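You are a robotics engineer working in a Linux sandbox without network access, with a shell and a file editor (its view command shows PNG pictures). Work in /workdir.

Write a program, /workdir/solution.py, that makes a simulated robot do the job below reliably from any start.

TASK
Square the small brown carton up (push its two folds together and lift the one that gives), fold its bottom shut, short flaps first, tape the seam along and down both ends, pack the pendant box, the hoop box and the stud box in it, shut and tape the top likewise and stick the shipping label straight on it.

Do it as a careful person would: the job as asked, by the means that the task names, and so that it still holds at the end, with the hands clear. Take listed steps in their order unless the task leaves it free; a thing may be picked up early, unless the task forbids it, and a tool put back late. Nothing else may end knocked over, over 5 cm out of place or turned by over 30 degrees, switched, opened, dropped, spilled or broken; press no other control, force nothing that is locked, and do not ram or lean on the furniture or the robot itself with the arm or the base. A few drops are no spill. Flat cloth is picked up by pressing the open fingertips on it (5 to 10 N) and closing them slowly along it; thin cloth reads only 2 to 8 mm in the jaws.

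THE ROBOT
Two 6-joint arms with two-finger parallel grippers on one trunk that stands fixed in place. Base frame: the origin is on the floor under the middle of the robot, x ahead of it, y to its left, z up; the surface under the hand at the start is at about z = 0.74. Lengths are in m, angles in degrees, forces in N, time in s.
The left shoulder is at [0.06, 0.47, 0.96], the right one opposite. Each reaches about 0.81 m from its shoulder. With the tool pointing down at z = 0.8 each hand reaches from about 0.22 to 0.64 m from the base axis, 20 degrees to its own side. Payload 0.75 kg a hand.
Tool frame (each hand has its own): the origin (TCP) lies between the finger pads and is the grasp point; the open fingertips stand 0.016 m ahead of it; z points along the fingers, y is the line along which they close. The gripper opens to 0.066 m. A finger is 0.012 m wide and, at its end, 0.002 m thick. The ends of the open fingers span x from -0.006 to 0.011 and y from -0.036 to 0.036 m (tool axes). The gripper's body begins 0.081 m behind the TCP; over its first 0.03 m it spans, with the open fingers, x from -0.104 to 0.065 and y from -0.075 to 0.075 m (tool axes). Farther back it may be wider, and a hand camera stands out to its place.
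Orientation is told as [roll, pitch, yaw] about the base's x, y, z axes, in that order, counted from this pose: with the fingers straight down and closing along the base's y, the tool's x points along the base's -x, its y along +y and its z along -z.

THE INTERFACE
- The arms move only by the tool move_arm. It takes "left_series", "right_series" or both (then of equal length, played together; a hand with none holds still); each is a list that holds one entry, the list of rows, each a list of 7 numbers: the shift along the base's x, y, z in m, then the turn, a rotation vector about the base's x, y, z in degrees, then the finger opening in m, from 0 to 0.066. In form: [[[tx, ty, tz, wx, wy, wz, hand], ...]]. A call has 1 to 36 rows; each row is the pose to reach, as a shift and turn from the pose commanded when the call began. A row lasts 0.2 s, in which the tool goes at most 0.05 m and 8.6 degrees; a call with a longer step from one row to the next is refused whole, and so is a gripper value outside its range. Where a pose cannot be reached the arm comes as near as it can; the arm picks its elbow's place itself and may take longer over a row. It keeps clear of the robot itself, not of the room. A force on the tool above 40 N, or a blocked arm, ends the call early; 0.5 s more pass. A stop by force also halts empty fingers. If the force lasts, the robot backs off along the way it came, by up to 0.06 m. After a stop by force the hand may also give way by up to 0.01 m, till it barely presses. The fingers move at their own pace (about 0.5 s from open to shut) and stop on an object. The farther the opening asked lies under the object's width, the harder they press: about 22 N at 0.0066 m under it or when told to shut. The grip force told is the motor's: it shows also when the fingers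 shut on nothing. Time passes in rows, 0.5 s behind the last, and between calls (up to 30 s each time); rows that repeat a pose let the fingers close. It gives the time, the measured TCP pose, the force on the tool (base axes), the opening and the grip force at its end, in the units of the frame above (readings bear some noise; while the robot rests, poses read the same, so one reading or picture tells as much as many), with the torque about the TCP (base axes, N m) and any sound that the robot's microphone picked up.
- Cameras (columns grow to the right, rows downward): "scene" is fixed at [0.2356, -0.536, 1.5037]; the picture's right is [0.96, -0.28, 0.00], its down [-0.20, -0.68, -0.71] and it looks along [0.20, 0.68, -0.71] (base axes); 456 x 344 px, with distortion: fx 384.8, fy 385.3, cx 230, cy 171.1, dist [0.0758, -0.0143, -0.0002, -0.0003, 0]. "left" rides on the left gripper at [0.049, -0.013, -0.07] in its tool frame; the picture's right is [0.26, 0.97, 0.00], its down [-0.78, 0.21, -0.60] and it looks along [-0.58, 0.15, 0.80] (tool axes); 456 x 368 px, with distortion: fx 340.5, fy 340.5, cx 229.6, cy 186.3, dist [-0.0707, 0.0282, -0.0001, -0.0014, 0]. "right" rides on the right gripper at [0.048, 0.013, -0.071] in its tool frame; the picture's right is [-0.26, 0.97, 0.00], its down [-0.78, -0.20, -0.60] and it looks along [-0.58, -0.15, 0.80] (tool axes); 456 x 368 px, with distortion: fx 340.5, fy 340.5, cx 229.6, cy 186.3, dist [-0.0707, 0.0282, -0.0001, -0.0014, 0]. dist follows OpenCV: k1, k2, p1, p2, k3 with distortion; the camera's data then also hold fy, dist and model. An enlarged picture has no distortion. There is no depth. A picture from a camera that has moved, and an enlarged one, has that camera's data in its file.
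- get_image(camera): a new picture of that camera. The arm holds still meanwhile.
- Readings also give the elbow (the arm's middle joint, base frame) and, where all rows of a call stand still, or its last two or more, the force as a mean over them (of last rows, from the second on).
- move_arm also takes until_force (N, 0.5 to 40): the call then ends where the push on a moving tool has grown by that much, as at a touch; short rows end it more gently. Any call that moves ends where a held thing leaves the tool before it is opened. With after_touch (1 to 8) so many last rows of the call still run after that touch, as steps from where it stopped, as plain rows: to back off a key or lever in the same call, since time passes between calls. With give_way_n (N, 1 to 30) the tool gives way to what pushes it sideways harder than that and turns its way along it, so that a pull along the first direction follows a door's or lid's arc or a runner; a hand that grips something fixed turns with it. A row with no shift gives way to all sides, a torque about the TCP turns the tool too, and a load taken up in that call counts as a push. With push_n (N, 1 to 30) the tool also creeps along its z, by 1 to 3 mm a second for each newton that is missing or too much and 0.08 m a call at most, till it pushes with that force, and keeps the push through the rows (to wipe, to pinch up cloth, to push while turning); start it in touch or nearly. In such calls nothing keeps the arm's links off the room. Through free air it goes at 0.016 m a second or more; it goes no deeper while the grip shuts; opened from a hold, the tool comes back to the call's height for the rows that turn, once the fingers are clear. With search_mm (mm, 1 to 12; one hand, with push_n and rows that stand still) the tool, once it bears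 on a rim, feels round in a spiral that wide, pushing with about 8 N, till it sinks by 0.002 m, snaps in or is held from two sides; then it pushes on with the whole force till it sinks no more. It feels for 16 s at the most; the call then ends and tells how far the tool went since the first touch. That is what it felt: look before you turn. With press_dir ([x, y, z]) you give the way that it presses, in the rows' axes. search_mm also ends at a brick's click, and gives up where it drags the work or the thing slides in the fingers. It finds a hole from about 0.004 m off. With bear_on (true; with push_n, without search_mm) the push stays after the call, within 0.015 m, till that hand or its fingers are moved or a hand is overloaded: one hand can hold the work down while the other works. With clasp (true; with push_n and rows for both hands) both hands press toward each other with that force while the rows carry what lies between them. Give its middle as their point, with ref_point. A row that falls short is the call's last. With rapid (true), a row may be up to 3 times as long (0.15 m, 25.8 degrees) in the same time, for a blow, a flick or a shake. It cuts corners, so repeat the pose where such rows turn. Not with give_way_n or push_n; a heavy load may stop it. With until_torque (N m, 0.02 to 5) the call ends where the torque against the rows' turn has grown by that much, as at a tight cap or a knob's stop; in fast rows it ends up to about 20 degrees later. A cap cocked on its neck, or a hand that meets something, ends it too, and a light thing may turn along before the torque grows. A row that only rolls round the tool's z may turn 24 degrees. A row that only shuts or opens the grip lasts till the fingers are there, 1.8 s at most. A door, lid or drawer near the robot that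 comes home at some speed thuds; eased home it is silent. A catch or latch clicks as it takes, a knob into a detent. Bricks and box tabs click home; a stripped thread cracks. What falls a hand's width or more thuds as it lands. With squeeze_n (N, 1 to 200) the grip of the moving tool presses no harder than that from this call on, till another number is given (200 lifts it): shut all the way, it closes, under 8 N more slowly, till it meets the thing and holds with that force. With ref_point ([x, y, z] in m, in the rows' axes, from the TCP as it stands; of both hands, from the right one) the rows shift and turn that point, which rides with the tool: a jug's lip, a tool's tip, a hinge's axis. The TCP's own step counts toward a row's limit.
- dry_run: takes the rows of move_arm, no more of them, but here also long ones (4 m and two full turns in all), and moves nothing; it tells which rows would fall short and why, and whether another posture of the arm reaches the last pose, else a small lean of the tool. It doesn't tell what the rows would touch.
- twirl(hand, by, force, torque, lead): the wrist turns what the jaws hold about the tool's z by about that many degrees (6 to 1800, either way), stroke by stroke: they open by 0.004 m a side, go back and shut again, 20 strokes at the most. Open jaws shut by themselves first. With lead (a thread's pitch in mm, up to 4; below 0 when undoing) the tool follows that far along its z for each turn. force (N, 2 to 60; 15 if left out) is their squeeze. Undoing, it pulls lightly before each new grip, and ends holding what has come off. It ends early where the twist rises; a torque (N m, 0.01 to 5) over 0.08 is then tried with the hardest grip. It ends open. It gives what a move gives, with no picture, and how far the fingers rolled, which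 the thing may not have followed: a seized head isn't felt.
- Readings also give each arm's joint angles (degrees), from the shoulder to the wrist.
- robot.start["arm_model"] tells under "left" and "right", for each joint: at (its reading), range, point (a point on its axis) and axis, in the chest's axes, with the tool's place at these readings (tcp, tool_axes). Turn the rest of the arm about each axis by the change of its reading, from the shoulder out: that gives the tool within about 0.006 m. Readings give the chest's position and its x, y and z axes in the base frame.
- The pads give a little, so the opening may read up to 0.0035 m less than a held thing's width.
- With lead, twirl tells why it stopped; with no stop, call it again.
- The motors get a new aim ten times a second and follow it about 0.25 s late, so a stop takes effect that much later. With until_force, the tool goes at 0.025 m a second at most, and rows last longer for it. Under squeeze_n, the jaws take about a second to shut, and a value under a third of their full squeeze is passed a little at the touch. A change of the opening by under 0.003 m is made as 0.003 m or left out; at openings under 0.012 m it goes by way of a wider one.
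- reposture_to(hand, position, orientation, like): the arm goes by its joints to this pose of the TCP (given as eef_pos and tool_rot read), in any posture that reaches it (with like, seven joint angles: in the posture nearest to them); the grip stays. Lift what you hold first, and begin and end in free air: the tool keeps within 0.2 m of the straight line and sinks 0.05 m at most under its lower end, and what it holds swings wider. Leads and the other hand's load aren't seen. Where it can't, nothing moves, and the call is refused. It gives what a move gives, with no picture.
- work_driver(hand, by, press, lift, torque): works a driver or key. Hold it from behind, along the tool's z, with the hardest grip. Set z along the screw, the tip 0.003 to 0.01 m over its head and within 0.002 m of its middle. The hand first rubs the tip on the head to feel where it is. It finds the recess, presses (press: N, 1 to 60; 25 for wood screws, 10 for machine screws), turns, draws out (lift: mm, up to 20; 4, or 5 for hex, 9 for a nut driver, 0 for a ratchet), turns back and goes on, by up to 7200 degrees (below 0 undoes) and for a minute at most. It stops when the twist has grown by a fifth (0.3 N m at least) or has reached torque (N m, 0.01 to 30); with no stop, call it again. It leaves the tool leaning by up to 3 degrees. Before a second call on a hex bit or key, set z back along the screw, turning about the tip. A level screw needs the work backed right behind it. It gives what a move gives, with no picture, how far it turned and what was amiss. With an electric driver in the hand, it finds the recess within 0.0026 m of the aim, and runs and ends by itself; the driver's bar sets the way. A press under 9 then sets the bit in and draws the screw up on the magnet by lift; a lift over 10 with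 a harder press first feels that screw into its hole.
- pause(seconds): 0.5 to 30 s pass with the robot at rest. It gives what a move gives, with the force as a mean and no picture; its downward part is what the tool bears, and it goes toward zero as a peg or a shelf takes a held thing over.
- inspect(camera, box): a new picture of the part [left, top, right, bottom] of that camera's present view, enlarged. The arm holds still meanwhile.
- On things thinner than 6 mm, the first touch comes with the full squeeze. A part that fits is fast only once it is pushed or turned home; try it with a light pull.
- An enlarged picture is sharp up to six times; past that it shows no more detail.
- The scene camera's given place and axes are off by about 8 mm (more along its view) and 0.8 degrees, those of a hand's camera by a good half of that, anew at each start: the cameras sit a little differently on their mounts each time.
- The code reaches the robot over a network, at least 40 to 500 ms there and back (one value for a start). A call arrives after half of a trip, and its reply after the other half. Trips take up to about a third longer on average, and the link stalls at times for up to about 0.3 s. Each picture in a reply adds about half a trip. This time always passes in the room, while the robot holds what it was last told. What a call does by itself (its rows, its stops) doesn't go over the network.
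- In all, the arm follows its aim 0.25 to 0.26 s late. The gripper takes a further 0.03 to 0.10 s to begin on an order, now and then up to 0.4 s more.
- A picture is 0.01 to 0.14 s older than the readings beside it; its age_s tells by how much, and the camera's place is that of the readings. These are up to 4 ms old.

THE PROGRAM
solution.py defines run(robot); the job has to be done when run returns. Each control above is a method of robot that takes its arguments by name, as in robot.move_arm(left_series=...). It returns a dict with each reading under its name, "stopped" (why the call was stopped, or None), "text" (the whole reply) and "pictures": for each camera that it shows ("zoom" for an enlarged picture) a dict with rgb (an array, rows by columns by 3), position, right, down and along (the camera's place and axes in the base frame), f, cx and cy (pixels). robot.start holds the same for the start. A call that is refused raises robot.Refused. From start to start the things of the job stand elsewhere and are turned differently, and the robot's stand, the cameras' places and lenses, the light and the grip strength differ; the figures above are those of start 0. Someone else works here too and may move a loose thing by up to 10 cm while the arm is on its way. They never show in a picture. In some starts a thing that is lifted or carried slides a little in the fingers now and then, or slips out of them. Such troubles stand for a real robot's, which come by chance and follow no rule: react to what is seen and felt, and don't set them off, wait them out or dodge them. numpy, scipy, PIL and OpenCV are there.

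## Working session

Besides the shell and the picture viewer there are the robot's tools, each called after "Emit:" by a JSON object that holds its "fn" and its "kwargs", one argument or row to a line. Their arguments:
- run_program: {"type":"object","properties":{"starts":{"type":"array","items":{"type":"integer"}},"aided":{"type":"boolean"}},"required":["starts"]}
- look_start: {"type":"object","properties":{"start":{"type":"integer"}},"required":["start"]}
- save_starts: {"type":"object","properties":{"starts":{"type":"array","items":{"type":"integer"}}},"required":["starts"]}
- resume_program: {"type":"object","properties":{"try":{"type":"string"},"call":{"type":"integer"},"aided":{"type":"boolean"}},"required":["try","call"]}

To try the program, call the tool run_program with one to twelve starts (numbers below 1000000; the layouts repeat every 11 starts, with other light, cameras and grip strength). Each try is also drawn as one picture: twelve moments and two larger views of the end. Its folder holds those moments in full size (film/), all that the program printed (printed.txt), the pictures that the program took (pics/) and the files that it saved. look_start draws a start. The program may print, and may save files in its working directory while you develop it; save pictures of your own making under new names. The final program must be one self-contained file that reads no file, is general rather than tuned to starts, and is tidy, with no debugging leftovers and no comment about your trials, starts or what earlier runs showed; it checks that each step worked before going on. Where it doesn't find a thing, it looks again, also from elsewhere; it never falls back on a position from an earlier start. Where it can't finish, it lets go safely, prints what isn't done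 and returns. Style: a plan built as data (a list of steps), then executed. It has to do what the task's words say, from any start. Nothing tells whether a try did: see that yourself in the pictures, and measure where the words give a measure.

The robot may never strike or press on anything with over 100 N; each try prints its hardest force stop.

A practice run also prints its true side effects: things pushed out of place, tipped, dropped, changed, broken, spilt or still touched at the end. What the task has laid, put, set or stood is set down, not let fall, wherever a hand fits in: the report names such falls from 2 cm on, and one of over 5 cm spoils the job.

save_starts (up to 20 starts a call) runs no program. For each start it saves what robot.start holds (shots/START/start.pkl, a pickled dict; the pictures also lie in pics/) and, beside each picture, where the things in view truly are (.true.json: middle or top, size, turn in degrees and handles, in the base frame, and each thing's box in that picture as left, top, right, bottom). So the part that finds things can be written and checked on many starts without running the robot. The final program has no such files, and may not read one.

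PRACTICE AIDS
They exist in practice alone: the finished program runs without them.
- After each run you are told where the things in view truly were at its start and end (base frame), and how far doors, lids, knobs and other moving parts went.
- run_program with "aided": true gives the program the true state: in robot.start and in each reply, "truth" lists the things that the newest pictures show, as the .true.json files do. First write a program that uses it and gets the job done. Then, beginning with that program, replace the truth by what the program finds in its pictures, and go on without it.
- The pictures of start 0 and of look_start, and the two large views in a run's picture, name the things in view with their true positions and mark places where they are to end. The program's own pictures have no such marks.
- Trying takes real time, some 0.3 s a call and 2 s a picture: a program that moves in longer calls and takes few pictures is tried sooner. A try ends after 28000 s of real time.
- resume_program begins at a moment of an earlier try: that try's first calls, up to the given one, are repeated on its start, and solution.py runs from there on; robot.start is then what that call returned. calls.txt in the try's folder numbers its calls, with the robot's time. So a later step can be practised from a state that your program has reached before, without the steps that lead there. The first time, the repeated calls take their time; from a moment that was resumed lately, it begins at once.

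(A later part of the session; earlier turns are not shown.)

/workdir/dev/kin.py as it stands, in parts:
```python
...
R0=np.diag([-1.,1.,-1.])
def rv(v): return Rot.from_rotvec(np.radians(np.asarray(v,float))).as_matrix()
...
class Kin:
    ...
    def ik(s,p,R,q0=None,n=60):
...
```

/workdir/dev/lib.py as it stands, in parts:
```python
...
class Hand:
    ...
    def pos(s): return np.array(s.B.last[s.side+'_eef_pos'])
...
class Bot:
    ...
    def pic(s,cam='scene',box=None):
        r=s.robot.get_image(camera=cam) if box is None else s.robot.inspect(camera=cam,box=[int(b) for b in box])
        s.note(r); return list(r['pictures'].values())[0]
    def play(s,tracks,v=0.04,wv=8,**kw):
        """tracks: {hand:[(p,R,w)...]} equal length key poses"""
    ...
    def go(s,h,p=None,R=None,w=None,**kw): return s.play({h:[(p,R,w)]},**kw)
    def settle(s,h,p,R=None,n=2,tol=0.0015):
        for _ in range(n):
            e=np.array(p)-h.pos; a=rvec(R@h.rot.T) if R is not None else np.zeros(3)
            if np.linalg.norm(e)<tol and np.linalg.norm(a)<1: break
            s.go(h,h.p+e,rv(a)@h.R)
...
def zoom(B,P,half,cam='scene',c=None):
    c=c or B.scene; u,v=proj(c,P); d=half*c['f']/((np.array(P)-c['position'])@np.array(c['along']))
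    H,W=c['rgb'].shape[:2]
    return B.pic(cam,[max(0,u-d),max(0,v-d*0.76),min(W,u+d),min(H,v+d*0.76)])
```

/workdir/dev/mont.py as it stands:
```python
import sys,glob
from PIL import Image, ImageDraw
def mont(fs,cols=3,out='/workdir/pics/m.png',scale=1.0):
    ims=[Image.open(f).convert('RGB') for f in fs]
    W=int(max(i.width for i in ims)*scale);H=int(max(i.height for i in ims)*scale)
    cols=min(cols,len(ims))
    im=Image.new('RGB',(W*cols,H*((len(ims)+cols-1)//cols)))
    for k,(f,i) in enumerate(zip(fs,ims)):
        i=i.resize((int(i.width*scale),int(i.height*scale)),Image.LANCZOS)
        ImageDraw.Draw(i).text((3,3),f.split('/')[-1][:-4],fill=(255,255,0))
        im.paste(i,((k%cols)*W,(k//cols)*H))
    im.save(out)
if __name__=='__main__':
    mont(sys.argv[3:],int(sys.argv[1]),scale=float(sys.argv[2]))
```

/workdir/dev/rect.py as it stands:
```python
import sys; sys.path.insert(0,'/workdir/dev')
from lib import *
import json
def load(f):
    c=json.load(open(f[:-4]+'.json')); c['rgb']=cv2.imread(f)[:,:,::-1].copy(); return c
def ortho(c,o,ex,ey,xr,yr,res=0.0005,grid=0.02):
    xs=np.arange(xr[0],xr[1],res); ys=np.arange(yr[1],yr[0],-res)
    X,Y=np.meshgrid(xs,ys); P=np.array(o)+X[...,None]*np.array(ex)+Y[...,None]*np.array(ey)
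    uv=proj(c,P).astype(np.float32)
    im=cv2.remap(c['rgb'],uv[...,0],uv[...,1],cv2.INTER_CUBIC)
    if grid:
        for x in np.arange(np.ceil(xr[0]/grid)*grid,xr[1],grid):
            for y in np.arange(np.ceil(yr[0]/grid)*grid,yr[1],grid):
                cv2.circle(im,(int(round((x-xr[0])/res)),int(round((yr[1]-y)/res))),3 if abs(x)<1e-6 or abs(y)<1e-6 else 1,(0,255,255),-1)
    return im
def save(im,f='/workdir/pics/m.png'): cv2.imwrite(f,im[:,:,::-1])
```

View /workdir/pics/m.png

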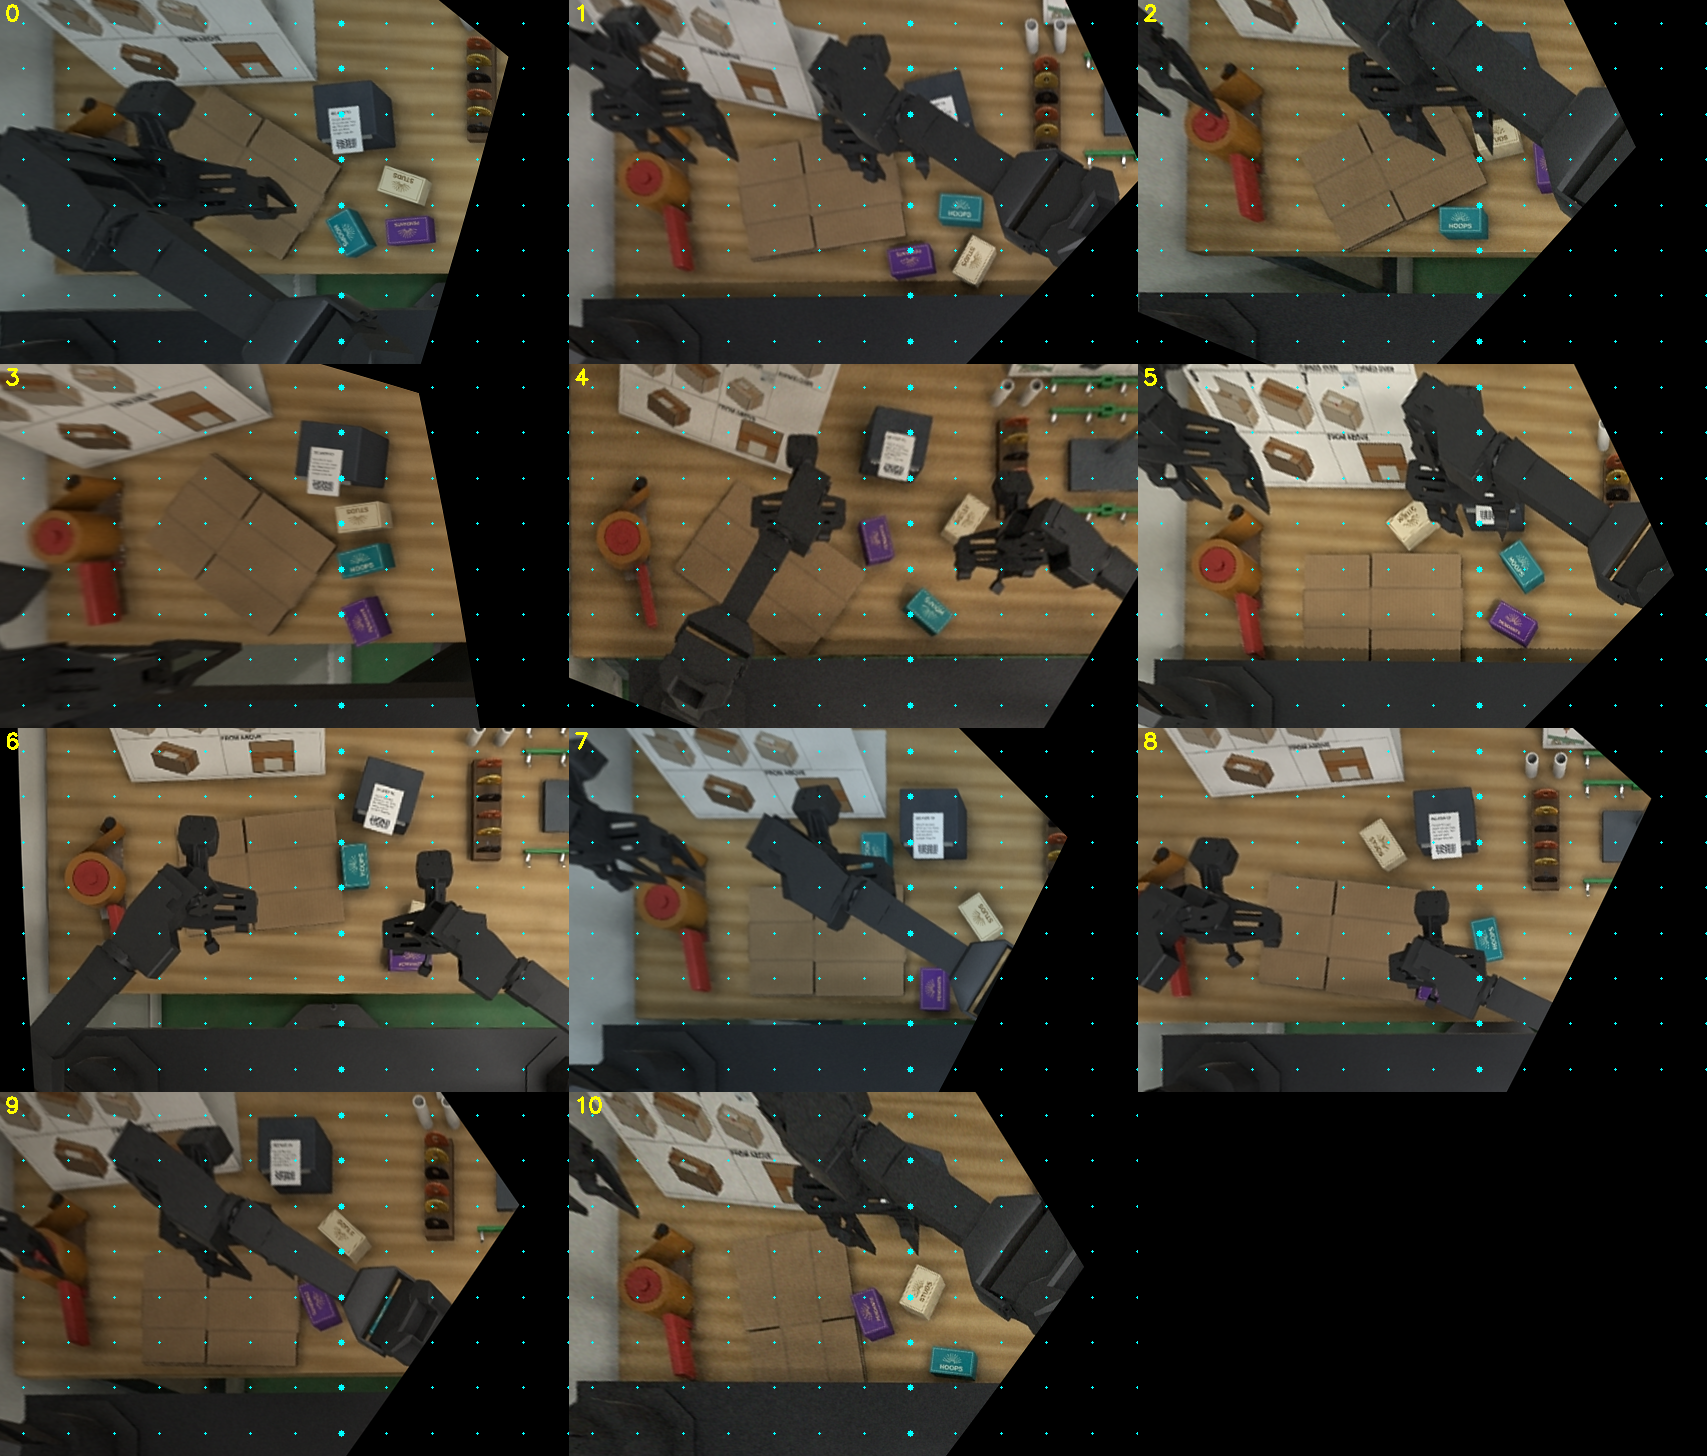

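```bash
cd /workdir; cat >> dev/lib.py <<'E'
def tilt(heading,t,roll=0):
    """tool leaning t deg from straight down, pointing toward heading; roll 0: camera underneath"""
    return rv([0,0,heading])@rv([0,-t,0])@R0@rv([0,0,roll])
def angles(B):
    B.truth={}
    B.pic('scene')
    o=[]
    for n,t in sorted(B.truth.items()):
        if n.startswith('carton') and 'now' in t: o.append(''.join(w[0] if w!='bottom' else 'B' for w in n.split()[1:])+f":{t['now']:.0f}")
    c=B.truth.get('carton'); i=B.truth.get('carton inside')
    print('  t',B.last['time_s'],' '.join(o),'|',c and (c['centre'],c['yaw'],c['tilt']),i and (i['top'],i['yaw']))
E
cat > solution.py <<'E'
import sys,time; sys.path.insert(0,'/workdir/dev')
from lib import *
def run(robot):
    B=Bot(robot); L,R=B.L,B.R; B.scene=robot.start['pictures']['scene']
    RL=tilt(-90,35); RR=tilt(90,35); x=0.32; T=0.74
    tipL=np.array([x,0.395,T]); tipR=np.array([x,0.0,T])
    tcp=lambda tip,Rr: np.array(tip)-0.016*Rr[:,2]
    up=np.array([0,0,1.])
    B.play({L:[(tcp(tipL,RL)+0.1*up,RL,0.05),(tcp(tipL,RL)+0.03*up,)],R:[(tcp(tipR,RR)+0.1*up,RR,0.05),(tcp(tipR,RR)+0.03*up,)]})
    print(L,R)
    for h,tip,Rr in [(L,tipL,RL),(R,tipR,RR)]:
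        B.settle(h,tcp(tip,Rr)+0.03*up,Rr,n=3); print(h)
        for k in range(14):
            B.go(h,h.p-0.004*up); print(h)
            if k>7 and h.pos[2]-h.p[2]>0.012: break
        B.go(h,h.p+0.01*up); print(h)
    angles(B)
    B.pic('left');B.pic('right')
E
```

```text
(no output)
```

Emit:
{"fn": "run_program", "kwargs": {
  "starts": [5],
  "aided": true
}}

```text
start 5: the program ran to its end; ended at 39 s after 35 calls; force stops 3, the hardest at 45 N; side effects: none; picture: runs/005_start5/film.png
truly, at the start (base frame, m): pendant box middle [0.284, -0.09, 0.757], turned -120.0 degrees; small brown carton inside top [0.28, 0.275, 0.818], turned -90.0 degrees; hoop box middle [0.411, -0.108, 0.757], turned -145.0 degrees; stud box middle [0.503, 0.13, 0.757], turned 129.0 degrees; shipping label middle [0.513, -0.05, 0.815], turned -90.0 degrees; label feeder middle [0.551, -0.05, 0.777], turned -90.0 degrees; small brown carton right top flap middle [0.4, 0.1, 0.744], turned to -0.0 degrees (shut 90.0, open 0.0); small brown carton back wall middle [0.32, 0.125, 0.751], turned to 178.0 degrees (shut 90.0, open 0.0); small brown carton back top flap middle [0.404, 0.125, 0.751], turned to 0.0 degrees (shut 90.0, open 0.0); small brown carton left wall middle [0.32, 0.3, 0.748], turned to 2.0 degrees (shut 90.0, open 0.0); small brown carton back bottom flap middle [0.236, 0.125, 0.751], turned to 0.0 degrees (shut 90.0, open 0.0); small brown carton left top flap middle [0.4, 0.3, 0.748], turned to 0.0 degrees (shut 90.0, open 0.0); small brown carton front top flap middle [0.404, 0.275, 0.742], turned to 0.0 degrees (shut 90.0, open 0.0); small brown carton left bottom flap middle [0.24, 0.3, 0.748], turned to 0.0 degrees (shut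 90.0, open 0.0); small brown carton front bottom flap middle [0.236, 0.275, 0.742], turned to 0.0 degrees (shut 90.0, open 0.0); copper fan pendant middle [0.527, -0.315, 0.77], turned -90.0 degrees
truly, at the end (base frame, m): small brown carton middle [0.32, 0.275, 0.742], turned -90.0 degrees; pendant box middle [0.284, -0.09, 0.757], turned -120.0 degrees; small brown carton inside top [0.28, 0.275, 0.818], turned -90.0 degrees; hoop box middle [0.411, -0.108, 0.757], turned -145.0 degrees; stud box middle [0.503, 0.13, 0.757], turned 129.0 degrees; shipping label middle [0.513, -0.05, 0.815], turned -90.0 degrees; small brown carton left wall middle [0.32, 0.3, 0.748], turned to 2.0 degrees (shut 90.0, open 0.0); small brown carton right wall middle [0.32, 0.1, 0.744], turned to 2.0 degrees (shut 90.0, open 0.0); red tape gun middle [0.354, 0.506, 0.769], turned 8.0 degrees; small brown carton left bottom flap middle [0.24, 0.3, 0.748], turned to 0.0 degrees (shut 90.0, open 0.0); small brown carton back wall middle [0.32, 0.125, 0.751], turned to 178.0 degrees (shut 90.0, open 0.0); small brown carton left top flap middle [0.4, 0.3, 0.748], turned to 0.0 degrees (shut 90.0, open 0.0); small brown carton front bottom flap middle [0.236, 0.275, 0.742], turned to 0.0 degrees (shut 90.0, open 0.0); small brown carton back bottom flap middle [0.236, 0.125, 0.751], turned to 0.0 degrees (shut 90.0, open 0.0); small brown carton back top flap middle [0.404, 0.125, 0.751], turned to 0.0 degrees (shut 90.0, open 0.0); small brown carton front top flap middle [0.404, 0.275, 0.742], turned to 0.0 degrees (shut 90.0, open 0.0)
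truly, parts that move: small brown carton right top flap turns from 90 (shut) to 0 (open) degrees: -0 at the start, -0 to -0 on the way, -0 at the end; small brown carton back wall turns from 90 (shut) to 0 (open) degrees: 178 at the start, 178 to 178 on the way, 178 at the end; small brown carton back top flap turns from 90 (shut) to 0 (open) degrees: 0 at the start, 0 to 0 on the way, 0 at the end; small brown carton left wall turns from 90 (shut) to 0 (open) degrees: 2 at the start, 2 to 2 on the way, 2 at the end; small brown carton back bottom flap turns from 90 (shut) to 0 (open) degrees: 0 at the start, 0 to 0 on the way, 0 at the end; small brown carton left top flap turns from 90 (shut) to 0 (open) degrees: 0 at the start, 0 to 0 on the way, 0 at the end; small brown carton front top flap turns from 90 (shut) to 0 (open) degrees: 0 at the start, 0 to 0 on the way, 0 at the end; small brown carton left bottom flap turns from 90 (shut) to 0 (open) degrees: 0 at the start, 0 to 0 on the way, 0 at the end
6 0.7603] dp [-4.9 -2.5  6. ] dR [-0.9  1.6 -0.3] F [-4.  -1.6  9.1] w 0.0511
l [0.317  0.406  0.7601] dp [-4.6 -2.1  9.8] dR [-1.4  1.6  0. ] F [-6.4  3.5 22.8] w 0.0515
   stopped: stopped in row 1 (left hand): the force on the tool passed its limit at 42 N (the readings are from after the stop); the commanded pose is now the measured one
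l [0.316  0.406  0.7601] dp [0. 0. 0.] dR [0. 0. 0.] F [-0.8  3.6  3.8] w 0.0493
l [0.3162 0.4061 0.7601] dp [0.2 0.1 4. ] dR [-0.1 -0.1  0.1] F [-4.5  3.4 16.2] w 0.0497
l [0.3165 0.4065 0.76  ] dp [0.5 0.5 7.9] dR [-0.6 -0.3  0.3] F [-6.4  8.3 33.6] w 0.05
   stopped: stopped in row 1 (left hand): the force on the tool passed its limit at 45 N (the readings are from after the stop); the commanded pose is now the measured one
l [0.3161 0.4066 0.7602] dp [0. 0. 0.] dR [0. 0. 0.] F [0.2 2.6 3.7] w 0.0493
l [0.3162 0.4066 0.7602] dp [0.1 0.  4. ] dR [-0.1 -0.1 -0. ] F [-2.6  2.6 15. ] w 0.0497
l [0.3165 0.407  0.7601] dp [0.4 0.4 7.9] dR [-0.6 -0.3  0.3] F [-6.   7.1 30.2] w 0.05
   stopped: stopped in row 1 (left hand): the force on the tool passed its limit at 45 N (the readings are from after the stop); the commanded pose is now the measured one
l [0.316  0.4071 0.7603] dp [0. 0. 0.] dR [0. 0. 0.] F [-0.4  2.9  3.9] w 0.0493
l [0.3173 0.4082 0.7673] dp [ 1.3  1.1 -3. ] dR [0.3 0.  0.2] F [ 3.8  0.9 -6.8] w 0.049
r [ 0.3187 -0.0081  0.7825] dp [-2.1 -1.   7.5] dR [0.6 1.6 0.4] F [-1.1 -0.7  4. ] w 0.0504
r [ 0.318  -0.0083  0.7784] dp [-2.8 -1.2  7.4] dR [0.6 1.8 0.7] F [-1.8 -1.2  3. ] w 0.0504
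r [ 0.3181 -0.0086  0.7749] dp [-2.7 -1.5  7.9] dR [0.5 1.6 0.6] F [-0.6 -1.2  3. ] w 0.0504
r [ 0.3183 -0.0088  0.771 ] dp [-2.5 -1.7  8. ] dR [0.6 1.6 0.6] F [-1.3 -1.4  3.2] w 0.0504
r [ 0.3182 -0.0086  0.7671] dp [-2.6 -1.5  8.1] dR [0.5 1.6 0.7] F [ 0.  -2.   2.8] w 0.0504
r [ 0.3178 -0.0091  0.7641] dp [-3.  -2.   9.1] dR [0.5 1.7 0.7] F [-2.8 -5.7  8.1] w 0.05
r [ 0.3188 -0.0081  0.7638] dp [-2.  -1.  12.8] dR [1.  1.5 0.7] F [-3.3 -7.2 10.7] w 0.05
r [ 0.3192 -0.008   0.7636] dp [-1.6 -0.9 16.6] dR [1.1 1.5 0.6] F [ -7.8 -12.6  18.3] w 0.0493
r [ 0.3199 -0.0076  0.7637] dp [-0.9 -0.5 20.7] dR [1.5 1.5 0.7] F [ -9.5 -16.   23.1] w 0.049
r [ 0.3208 -0.007   0.7635] dp [-0.   0.1 24.5] dR [1.9 1.4 0.7] F [-11.8 -20.7  30.1] w 0.0486
r [ 0.3201 -0.0069  0.7637] dp [-0.7  0.2 14.7] dR [1.4 1.3 0.8] F [-5.3 -7.5 12.5] w 0.0497
  t 37.1 bBf:0 btf:0 bw:178 fBf:0 ftf:0 lBf:0 ltf:0 lw:2 rtf:-0 | None ([0.28, 0.275, 0.818], -90.0)
```

```bash
cd /workdir; head -9 runs/005_start5/printed.txt | cut -c1-200; python3 dev/mont.py 3 1 $(ls runs/005_start5/pics/*.png | grep -v /000_)
```

```text
l [0.3195 0.4012 0.7902] dp [-0.5 -3.   7.1] dR [-0.7  0.7 -0.3] F [ 1.3 -0.2  3.7] w 0.0511 r [ 0.3164 -0.0096  0.7888] dp [-3.6 -0.4  5.7] dR [0.3 1.2 1. ] F [-0.2  1.7  2.7] w 0.0504
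l [0.3185 0.4051 0.781 ] dp [-3.1 -3.   2.7] dR [-0.7  1.4 -0.7] F [-1.  -0.6 -3.4] w 0.0511
l [0.3187 0.4053 0.7797] dp [-2.9 -2.8  5.4] dR [-0.7  1.3 -0.5] F [-1.1 -0.6  4.1] w 0.0511
l [0.3186 0.4056 0.7759] dp [-3.  -2.5  5.6] dR [-0.7  1.4 -0.5] F [-1.6 -1.7  3.5] w 0.0511
l [0.3181 0.4054 0.7713] dp [-3.5 -2.7  5. ] dR [-0.8  1.3 -0.5] F [-1.6 -1.4  4.1] w 0.0511
l [0.3172 0.4051 0.7674] dp [-4.4 -3.   5.1] dR [-0.8  1.5 -0.4] F [-3.8 -0.9  4.1] w 0.0511
l [0.3166 0.4053 0.7633] dp [-5.  -2.8  5. ] dR [-0.8  1.6 -0.4] F [-3.6 -0.8  3.4] w 0.0511
l [0.3167 0.4056 0.7603] dp [-4.9 -2.5  6. ] dR [-0.9  1.6 -0.3] F [-4.  -1.6  9.1] w 0.0511
l [0.317  0.406  0.7601] dp [-4.6 -2.1  9.8] dR [-1.4  1.6  0. ] F [-6.4  3.5 22.8] w 0.0515
```

View /workdir/pics/m.png

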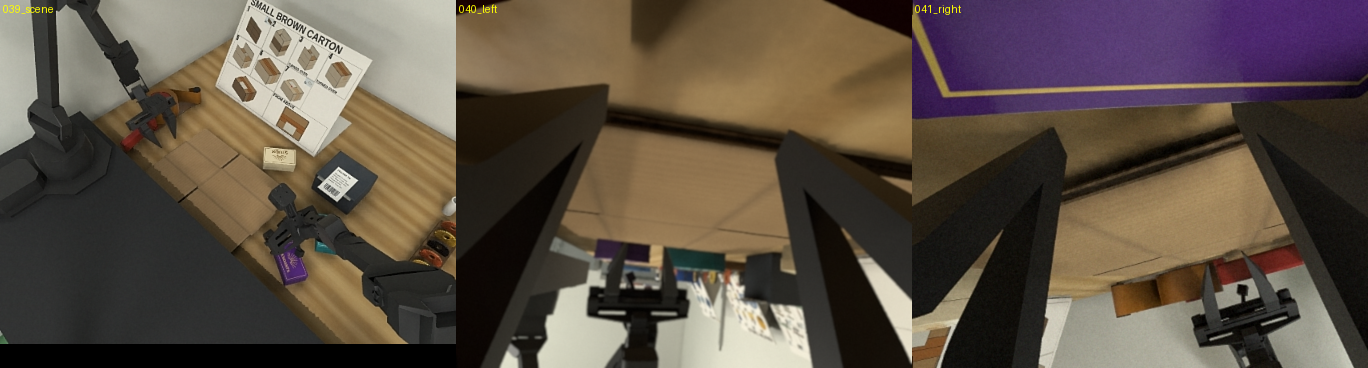

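```bash
cd /workdir; cat > solution.py <<'E'
import sys,time; sys.path.insert(0,'/workdir/dev')
from lib import *
def run(robot):
    B=Bot(robot); L,R=B.L,B.R; B.scene=robot.start['pictures']['scene']
    RL=tilt(-90,30); RR=tilt(90,25); x=0.32; T=0.74
    up=np.array([0,0,1.])
    def tcp(tip,Rr): return np.array(tip)-0.016*Rr[:,2]
    B.play({L:[(tcp([x,0.395,0.85],RL),RL,0.05),(tcp([x,0.395,0.77],RL),)],R:[(tcp([x,0,0.85],RR),RR,0.05),(tcp([x,0,0.77],RR),)]})
    B.settle(L,tcp([x,0.395,0.77],RL),RL); B.settle(R,tcp([x,0.005,0.77],RR),RR)
    for h in (L,R):
        B.go(h,h.p-0.04*up,until_force=6); print(h)
        B.go(h,h.p+0.003*up); print(h)
    B.go(L,L.p+[0,-0.02,0]); print(L)
    angles(B)
    for k in range(6):
        B.go(R,R.p+[0,0.005,0]); print(L,R)
    angles(B)
    p0=R.p.copy()
    for a in range(10,141,10):
        B.go(R,p0+[0,0.15*(1-np.cos(np.radians(a)))+0.003,0.15*np.sin(np.radians(a))],tilt(90,25+a*0.35),v=0.01); print(a,L.force,R)
        if a%20==0: angles(B)
    B.go(R,R.p+[0,-0.1,0.04],v=0.01); angles(B)
    B.go(R,R.p+[0,-0.1,0.0],v=0.01); angles(B)
    B.go(L,L.p+[0,0.05,0.05],v=0.01); angles(B)
    robot.pause(seconds=20); angles(B)
E
```

```text
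(no output)
```

Emit:
{"fn": "run_program", "kwargs": {
  "starts": [5],
  "aided": true
}}

```text
start 5: the program ran to its end; ended at 82 s after 47 calls; force stops 2, the hardest at 40 N; side effects: none; picture: runs/006_start5/film.png
truly, at the start (base frame, m): pendant box middle [0.284, -0.09, 0.757], turned -120.0 degrees; small brown carton inside top [0.28, 0.275, 0.818], turned -90.0 degrees; hoop box middle [0.411, -0.108, 0.757], turned -145.0 degrees; stud box middle [0.503, 0.13, 0.757], turned 129.0 degrees; shipping label middle [0.513, -0.05, 0.815], turned -90.0 degrees; label feeder middle [0.551, -0.05, 0.777], turned -90.0 degrees; small brown carton right top flap middle [0.4, 0.1, 0.744], turned to -0.0 degrees (shut 90.0, open 0.0); small brown carton back wall middle [0.32, 0.125, 0.751], turned to 178.0 degrees (shut 90.0, open 0.0); small brown carton back top flap middle [0.404, 0.125, 0.751], turned to 0.0 degrees (shut 90.0, open 0.0); small brown carton left wall middle [0.32, 0.3, 0.748], turned to 2.0 degrees (shut 90.0, open 0.0); small brown carton back bottom flap middle [0.236, 0.125, 0.751], turned to 0.0 degrees (shut 90.0, open 0.0); small brown carton left top flap middle [0.4, 0.3, 0.748], turned to 0.0 degrees (shut 90.0, open 0.0); small brown carton front top flap middle [0.404, 0.275, 0.742], turned to 0.0 degrees (shut 90.0, open 0.0); small brown carton left bottom flap middle [0.24, 0.3, 0.748], turned to 0.0 degrees (shut 90.0, open 0.0); small brown carton front bottom flap middle [0.236, 0.275, 0.742], turned to 0.0 degrees (shut 90.0, open 0.0); copper fan pendant middle [0.527, -0.315, 0.77], turned -90.0 degrees
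truly, at the end (base frame, m): pendant box middle [0.284, -0.09, 0.757], turned -120.0 degrees; small brown carton inside top [0.324, 0.338, 0.818], turned -75.0 degrees; hoop box middle [0.411, -0.108, 0.757], turned -145.0 degrees; stud box middle [0.503, 0.13, 0.757], turned 129.0 degrees; shipping label middle [0.513, -0.05, 0.815], turned -90.0 degrees; red tape gun middle [0.358, 0.551, 0.769], turned 9.0 degrees; small brown carton left wall middle [0.352, 0.385, 0.785], turned to 32.1 degrees (shut 90.0, open 0.0); small brown carton left top flap middle [0.43, 0.406, 0.785], turned to 0.0 degrees (shut 90.0, open 0.0); small brown carton left bottom flap middle [0.275, 0.364, 0.785], turned to 0.0 degrees (shut 90.0, open 0.0); small brown carton front top flap middle [0.443, 0.37, 0.742], turned to 0.1 degrees (shut 90.0, open 0.0); small brown carton front bottom flap middle [0.281, 0.327, 0.742], turned to 0.5 degrees (shut 90.0, open 0.0); small brown carton right bottom flap middle [0.328, 0.169, 0.782], turned to -0.0 degrees (shut 90.0, open 0.0); small brown carton back bottom flap middle [0.314, 0.204, 0.825], turned to 0.9 degrees (shut 90.0, open 0.0); small brown carton back wall middle [0.395, 0.226, 0.825], turned to 147.9 degrees (shut 90.0, open 0.0); small brown carton right top flap middle [0.482, 0.211, 0.782], turned to -0.0 degrees (shut 90.0, open 0.0); small brown carton back top flap middle [0.476, 0.248, 0.825], turned to 0.0 degrees (shut 90.0, open 0.0)
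truly, parts that move: small brown carton right top flap turns from 90 (shut) to 0 (open) degrees: -0 at the start, -0 to -0 on the way, -0 at the end; small brown carton back wall turns from 90 (shut) to 0 (open) degrees: 178 at the start, 100 to 178 on the way, 147.9 at the end; small brown carton back top flap turns from 90 (shut) to 0 (open) degrees: 0 at the start, 0 to 0 on the way, 0 at the end; small brown carton left wall turns from 90 (shut) to 0 (open) degrees: 2 at the start, 2 to 80 on the way, 32.1 at the end; small brown carton back bottom flap turns from 90 (shut) to 0 (open) degrees: 0 at the start, 0 to 0.9 on the way, 0.9 at the end; small brown carton left top flap turns from 90 (shut) to 0 (open) degrees: 0 at the start, 0 to 0 on the way, 0 at the end; small brown carton front top flap turns from 90 (shut) to 0 (open) degrees: 0 at the start, 0 to 0.1 on the way, 0.1 at the end; small brown carton left bottom flap turns from 90 (shut) to 0 (open) degrees: 0 at the start, 0 to 0 on the way, 0 at the end
3 0.1048 0.8962] dp [ 7.9 -3.2 -0.6] dR [-0.4  0.1 -1. ] F [-4.  -9.1  2.3] w 0.0504
  t 32.8 btf:0 bw:114 fBf:0 ftf:0 lBf:0 ltf:0 lw:66 rBf:-0 rtf:-0 rw:66 | ([0.321, 0.279, 0.742], -92.0, 0) None
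70 [-0.7  2.8  1.8] r [0.3278 0.128  0.905 ] dp [ 7.4 -3.7 -2.9] dR [-0.5  0.2 -1.2] F [ -5.4 -11.2   2.1] w 0.0504
80 [-1.9 17.8  2.5] r [0.3397 0.1422 0.9061] dp [ 19.3 -14.8  -8.5] dR [-1.9 -0.3 -1. ] F [-10.2 -29.2   6.4] w 0.0508
  t 36.2 btf:0 bw:101 fBf:0 ftf:0 lBf:0 ltf:0 lw:79 rBf:-0 rtf:-0 rw:79 | ([0.328, 0.288, 0.742], -91.0, 0) None
   stopped: stopped in row 3 (right hand): the force on the tool passed its limit at 40 N (the readings are from after the stop); the commanded pose is now the measured one
90 [-0.4  0.2  0.5] r [0.3707 0.147  0.9056] dp [0. 0. 0.] dR [0. 0. 0.] F [9.  7.6 0.7] w 0.05
   stopped: stopped in row 9 (right hand): the force on the tool passed its limit at 40 N (the readings are from after the stop); the commanded pose is now the measured one
100 [1.3 1.8 1. ] r [0.3809 0.1729 0.9054] dp [0. 0. 0.] dR [0. 0. 0.] F [ 5.9  8.  -0.9] w 0.0504
  t 41.2 btf:0 bw:102 fBf:0 ftf:0 lBf:0 ltf:0 lw:78 rBf:-0 rtf:-0 rw:78 | ([0.351, 0.323, 0.742], -83.0, 0) None
110 [-4.1 22.4  0.3] r [0.4026 0.1949 0.9055] dp [ 82.2 -39.4  -2.4] dR [-1.5 -1.7 -6.2] F [ -5.2 -34.8   7.1] w 0.0493
   stopped: stopped in row 3 (right hand): the arm was blocked (hand on something outside); the commanded pose is now the measured one
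120 [-0.2 -0.8  1.1] r [0.416  0.2016 0.909 ] dp [0. 0. 0.] dR [0. 0. 0.] F [ 9.3 10.8 -1.8] w 0.0504
  t 45.7 bBf:0 btf:0 bw:116 ftf:0 lBf:0 ltf:0 lw:64 rBf:-0 rtf:-0 | ([0.372, 0.346, 0.742], -69.0, 0) ([0.335, 0.332, 0.818], -69.0)
130 [-0.2  1.3 -0.1] r [0.4024 0.2253 0.916 ] dp [ 82.  -54.1  34.2] dR [-1.3 -1.6 -7.1] F [ -2.2 -11.6  10. ] w 0.0508
140 [-0.7  2.2  0.2] r [0.4023 0.2258 0.9161] dp [ 81.9 -72.1  52.8] dR [-4.5 -1.6 -7.1] F [ 2.4 -6.8  9.1] w 0.0511
  t 49.8 bBf:0 btf:0 bw:100 lBf:0 ltf:0 lw:80 rBf:-0 rtf:-0 rw:80 | ([0.372, 0.347, 0.742], -69.0, 0) ([0.335, 0.333, 0.818], -69.0)
  t 53.3 bBf:1 btf:0 bw:148 fBf:0 ftf:0 lBf:0 ltf:0 lw:32 rBf:-0 rtf:-0 | None ([0.324, 0.338, 0.818], -75.0)
  t 56.7 bBf:1 btf:0 bw:148 fBf:0 ftf:0 lBf:0 ltf:0 lw:32 rBf:-0 rtf:-0 | None ([0.324, 0.338, 0.818], -75.0)
  t 59.6 bBf:1 btf:0 bw:148 fBf:0 ftf:0 lBf:0 ltf:0 lw:32 rBf:-0 rtf:-0 | None ([0.324, 0.338, 0.818], -75.0)
  t 59.6 bBf:1 btf:0 bw:148 fBf:0 ftf:0 lBf:0 ltf:0 lw:32 rBf:-0 rtf:-0 | None ([0.324, 0.338, 0.818], -75.0)
```

```bash
cd /workdir; head -24 runs/006_start5/printed.txt | cut -c1-220; python3 dev/mont.py 4 1 $(ls runs/006_start5/pics/*.png | grep -v /000_ | head -12)
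```

```text
   stopped: stopped in row 1 (left hand): the force on the tool changed by as much as was asked; the commanded pose now lies on the row's line, as far along as the tool got
l [0.3172 0.4044 0.7602] dp [0. 0. 0.] dR [0. 0. 0.] F [ 0.9  0.2 -0.1] w 0.0508
l [0.3162 0.4049 0.7603] dp [-1.   0.5 -2.9] dR [ 0.2  0.3 -0.3] F [ 0.8 -0.6 -5.4] w 0.0508
   stopped: stopped in row 1 (right hand): the force on the tool changed by as much as was asked; the commanded pose now lies on the row's line, as far along as the tool got
r [ 0.3204 -0.      0.7639] dp [0. 0. 0.] dR [0. 0. 0.] F [-0.9 -1.9 -0.4] w 0.0504
r [ 0.3202 -0.0004  0.7639] dp [-0.2 -0.4 -3. ] dR [-0.2  0.1  0.1] F [ 1.7  3.2 -2.5] w 0.0504
l [0.3176 0.3874 0.7604] dp [ 0.4  3.  -2.8] dR [ 0.4 -0.3 -0.7] F [2.1 3.4 6. ] w 0.0511
  t 15.7 bBf:0 btf:0 bw:178 fBf:0 ftf:0 lBf:0 ltf:0 lw:2 rtf:-0 | None ([0.28, 0.275, 0.818], -90.0)
l [0.3176 0.3874 0.7603] dp [ 0.4  3.  -2.9] dR [ 0.4 -0.3 -0.6] F [0.5 4.1 3.5] w 0.0511 r [0.3215 0.0008 0.7663] dp [ 1.1 -4.2 -0.6] dR [-0.3  0.2 -0.4] F [-3.8 -5.8  0.2] w 0.0504
l [0.3176 0.3874 0.7603] dp [ 0.4  3.  -2.9] dR [ 0.4 -0.3 -0.5] F [1.5 3.4 3.8] w 0.0511 r [0.3227 0.0061 0.7698] dp [ 2.3 -3.9  2.9] dR [ 0.1 -0.1 -0.4] F [-5.5 -7.7  2.8] w 0.0504
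l [0.3175 0.3874 0.7603] dp [ 0.3  3.  -2.9] dR [ 0.4 -0.3 -0.5] F [0.8 2.6 3.5] w 0.0511 r [0.3222 0.0113 0.769 ] dp [ 1.8 -3.7  2.1] dR [ 0.  -0.  -0.4] F [-4.7 -8.6  1.6] w 0.0504
l [0.3175 0.3874 0.7603] dp [ 0.3  3.  -2.9] dR [ 0.4 -0.3 -0.5] F [1.4 3.7 3.5] w 0.0511 r [0.3221 0.0161 0.7685] dp [ 1.7 -3.9  1.6] dR [ 0.  -0.  -0.4] F [-4.2 -8.9  2.6] w 0.0504
l [0.3175 0.3875 0.7603] dp [ 0.3  3.1 -2.9] dR [ 0.4 -0.2 -0.5] F [1.3 2.7 3.5] w 0.0511 r [0.3229 0.0202 0.768 ] dp [ 2.5 -4.8  1.1] dR [-0.1 -0.  -0.5] F [-4.6 -9.1  3.5] w 0.0504
l [0.3177 0.3875 0.7603] dp [ 0.5  3.1 -2.9] dR [ 0.4 -0.2 -0.3] F [0.6 2.4 3.9] w 0.0508 r [0.3244 0.0217 0.7657] dp [ 4.  -8.3 -1.2] dR [-0.7  0.2 -0.4] F [ -5.8 -13.    3.6] w 0.0504
  t 22.5 bBf:0 btf:0 bw:178 fBf:0 ftf:0 lBf:0 ltf:0 lw:2 rtf:-0 | None ([0.28, 0.279, 0.818], -92.0)
10 [1.  5.8 5.1] r [0.3251 0.0234 0.7756] dp [  4.7 -11.9 -17.3] dR [-2.4  0.7 -0.5] F [ 6.   3.7 -5.3] w 0.0504
20 [-0.4  8.4  7. ] r [0.3296 0.0271 0.7985] dp [  9.2 -14.9 -19.7] dR [-2.6  0.6 -0.4] F [ 6.7  0.1 -2.9] w 0.05
  t 25.8 bBf:0 btf:0 bw:178 fBf:0 ftf:0 lBf:0 ltf:0 lw:2 rBf:-0 rtf:-0 | None ([0.282, 0.291, 0.828], -91.0)
30 [-1.  10.7  6.7] r [0.3338 0.0311 0.816 ] dp [ 13.4 -22.  -25.9] dR [-3.6  0.7 -0.8] F [ -2.1 -13.5  -4. ] w 0.05
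40 [-1.2 11.1  6.6] r [0.3349 0.0552 0.85  ] dp [ 14.5 -12.9 -13.3] dR [-2.1  0.4 -1.1] F [ -3.1 -14.6   1.4] w 0.0504
  t 29.3 bBf:0 btf:0 bw:141 fBf:0 ftf:0 lBf:0 ltf:0 lw:39 rBf:-0 rtf:-0 | None ([0.284, 0.285, 0.818], -91.0)
50 [-0.2  8.6  4.9] r [0.3334 0.0778 0.8757] dp [13.  -8.8 -6.1] dR [-1.1  0.1 -1.4] F [-2.2 -8.9  2.2] w 0.0504
60 [-0.2  5.1  2. ] r [0.3283 0.1048 0.8962] dp [ 7.9 -3.2 -0.6] dR [-0.4  0.1 -1. ] F [-4.  -9.1  2.3] w 0.0504
  t 32.8 btf:0 bw:114 fBf:0 ftf:0 lBf:0 ltf:0 lw:66 rBf:-0 rtf:-0 rw:66 | ([0.321, 0.279, 0.742], -92.0, 0) None
```

View /workdir/pics/m.png

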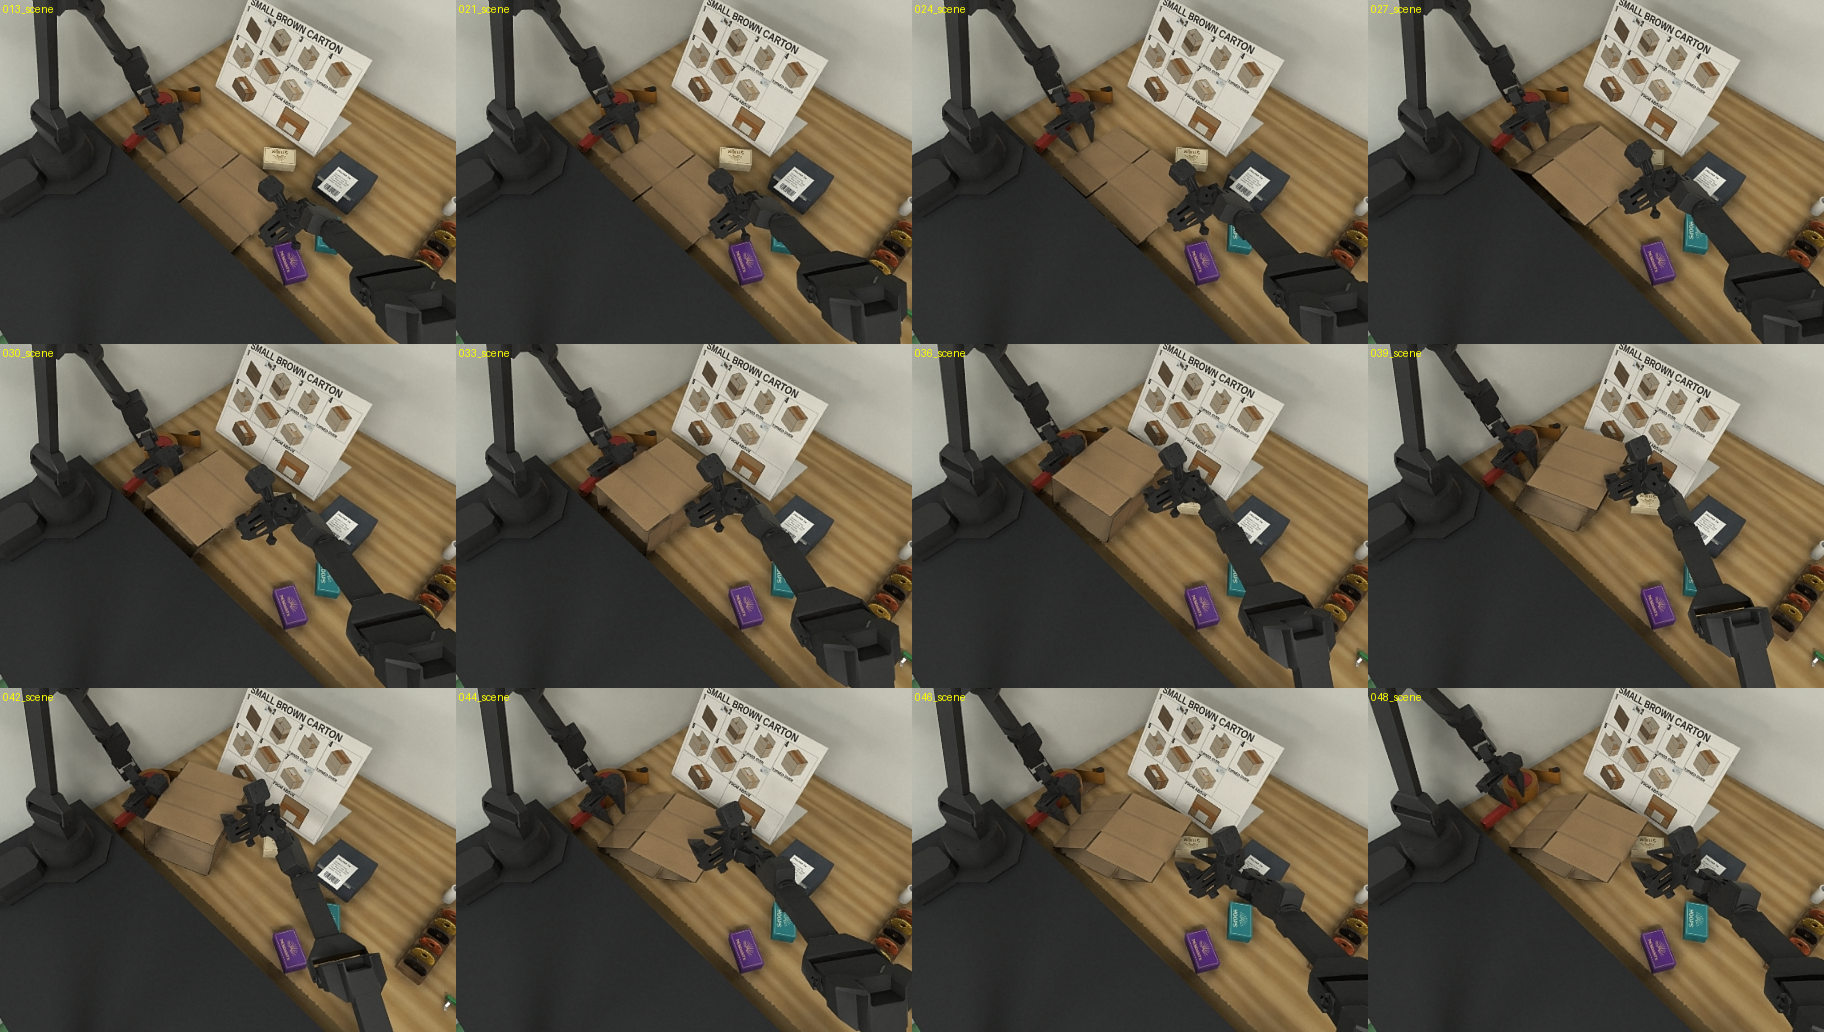

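```bash
cd /workdir
cat > dev/t1.py <<'E'
import sys; sys.path.insert(0,'/workdir/dev')
from lib import *
S=pickle.load(open('/workdir/shots/5/start.pkl','rb')); K=Kin(S,'left')
def gunR(alpha,th):
    s=np.array([np.cos(np.radians(alpha)),np.sin(np.radians(alpha)),0]); up=np.array([0,0,1.])
    t=np.radians(th); X=-up*np.cos(t)-s*np.sin(t); Y=-s*np.cos(t)+up*np.sin(t)
    return np.column_stack([X,Y,np.cross(X,Y)]),s
def sols(p,R):
    out=[]
    rng=np.random.default_rng(0)
    for k in range(14):
        q0=np.array([40,10,90,rng.uniform(-170,170),rng.uniform(-100,100),rng.uniform(-170,170)])
        q,e=K.ik(p,R,q0,80)
        if e<1e-3 and not any(abs(q-o).max()<3 for o in out): out.append(q)
    return [np.round(o).astype(int).tolist() for o in out]
if __name__=='__main__':
  for tau in (0,35):
   for alpha in (15,):
    print('tau',tau,'alpha',alpha)
    G=R0@rv([0,tau,0]) # tool in gun frame
    for sd,z,th in [(-0.115,0.80,0),(-0.115,0.87,0),(0,0.85,15),(0,0.92,15),(0.1,0.85,30),(0.115,0.8,60),(0.115,0.87,60)]:
        Rg,s=gunR(alpha,th); roller=np.array([0.36,-0.02,z])+sd*s
        p=roller+Rg@(np.array([-0.05,-0.017,0])-[0.141,-0.05,0]); R=Rg@G
        print(sd,z,th,p,R[:,2],sols(p,R))
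E
python3 dev/t1.py
```

```text
tau 0 alpha 15
-0.115 0.8 0 [ 0.217  -0.0583  0.991 ] [ 0.2588 -0.9659  0.    ] []
-0.115 0.87 0 [ 0.217  -0.0583  1.061 ] [ 0.2588 -0.9659  0.    ] []
0 0.85 15 [ 0.377  -0.0155  1.043 ] [ 0.2588 -0.9659  0.    ] [[48, 19, 108, -40, -45, -134], [48, 19, 108, 140, 45, 46]]
0 0.92 15 [ 0.377  -0.0155  1.113 ] [ 0.2588 -0.9659  0.    ] [[48, 13, 103, -50, -36, -121], [48, 13, 103, 130, 36, 59]]
0.1 0.85 30 [0.5212 0.0232 1.0319] [ 0.2588 -0.9659 -0.    ] [[32, 34, 84, -63, -50, -98], [32, 34, 84, 117, 50, 82]]
0.115 0.8 60 [0.6149 0.0483 0.9241] [ 0.2588 -0.9659  0.    ] [[24, 59, 59, -69, -56, -64], [24, 59, 59, 111, 56, 116]]
0.115 0.87 60 [0.6149 0.0483 0.9941] [ 0.2588 -0.9659  0.    ] [[24, 52, 59, -74, -53, -56], [24, 52, 59, 106, 53, 124]]
tau 35 alpha 15
-0.115 0.8 0 [ 0.217  -0.0583  0.991 ] [ 0.212  -0.7912  0.5736] []
-0.115 0.87 0 [ 0.217  -0.0583  1.061 ] [ 0.212  -0.7912  0.5736] []
0 0.85 15 [ 0.377  -0.0155  1.043 ] [ 0.3554 -0.7528  0.554 ] [[54, 37, 104, -9, -85, -155], [54, 37, 104, 171, 85, 25]]
0 0.92 15 [ 0.377  -0.0155  1.113 ] [ 0.3554 -0.7528  0.554 ] [[54, 27, 104, -9, -76, -153], [54, 27, 104, 171, 76, 27]]
0.1 0.85 30 [0.5212 0.0232 1.0319] [ 0.489  -0.717   0.4967] [[40, 44, 88, -14, -73, -133], [40, 44, 88, 166, 73, 47]]
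0.115 0.8 60 [0.6149 0.0483 0.9241] [ 0.6918 -0.6627  0.2868] [[35, 58, 74, -10, -60, -108], [35, 58, 74, 170, 60, 72]]
0.115 0.87 60 [0.6149 0.0483 0.9941] [ 0.6918 -0.6627  0.2868] [[35, 49, 77, -11, -53, -106], [35, 49, 77, 169, 53, 74]]
```

```bash
cd /workdir; cat >> dev/lib.py <<'E'
UP=np.array([0,0,1.])
def gunR(alpha,th):
    s=np.array([np.cos(np.radians(alpha)),np.sin(np.radians(alpha)),0])
    t=np.radians(th); X=-UP*np.cos(t)-s*np.sin(t); Y=-s*np.cos(t)+UP*np.sin(t)
    return np.column_stack([X,Y,np.cross(X,Y)])
E
cat > solution.py <<'E'
import sys,time; sys.path.insert(0,'/workdir/dev')
from lib import *
def run(robot):
    B=Bot(robot); L,R=B.L,B.R; B.scene=robot.start['pictures']['scene']
    g=np.array([0.354,0.506,0.769]); Rg=rv([0,0,8])
    for tau,gx in [(0,-0.045),(40,-0.05)]:
        G=R0@rv([0,tau*-1,0]); 
        if G[0,2]<0: G=R0@rv([0,tau,0])
        p=g+Rg@[gx,-0.017,0]; Rt=Rg@G; print(Rt[:,2])
        B.play({L:[(p+0.15*UP,Rt,0.05),(p+0.05*UP,)]}); B.settle(L,p+0.05*UP,Rt); B.pic('left')
        B.go(L,L.p-0.05*UP,v=0.015); B.settle(L,p,Rt); print(L)
        B.go(L,w=0.0); print(L,B.last['left_grip_force']); 
        p0=L.p.copy()
        B.go(L,p0+0.03*UP,v=0.01); print(L,B.last['left_ft_torque']); B.pic('left'); zoom(B,g+0.04*UP,0.22); print(B.truth.get('red tape gun'))
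        B.go(L,p0+0.10*UP,v=0.01); print(L,B.last['left_ft_torque']); B.pic('left'); zoom(B,g+0.04*UP,0.22); print(B.truth.get('red tape gun'))
        B.go(L,p0,v=0.01); print(L); B.go(L,w=0.05); B.go(L,p0+0.1*UP)
        zoom(B,g+0.04*UP,0.22); t=B.truth.get('red tape gun'); print(t)
        if t: g=np.array(t['centre']); Rg=rv([0,0,t['yaw']])
E
```

```text
(no output)
```

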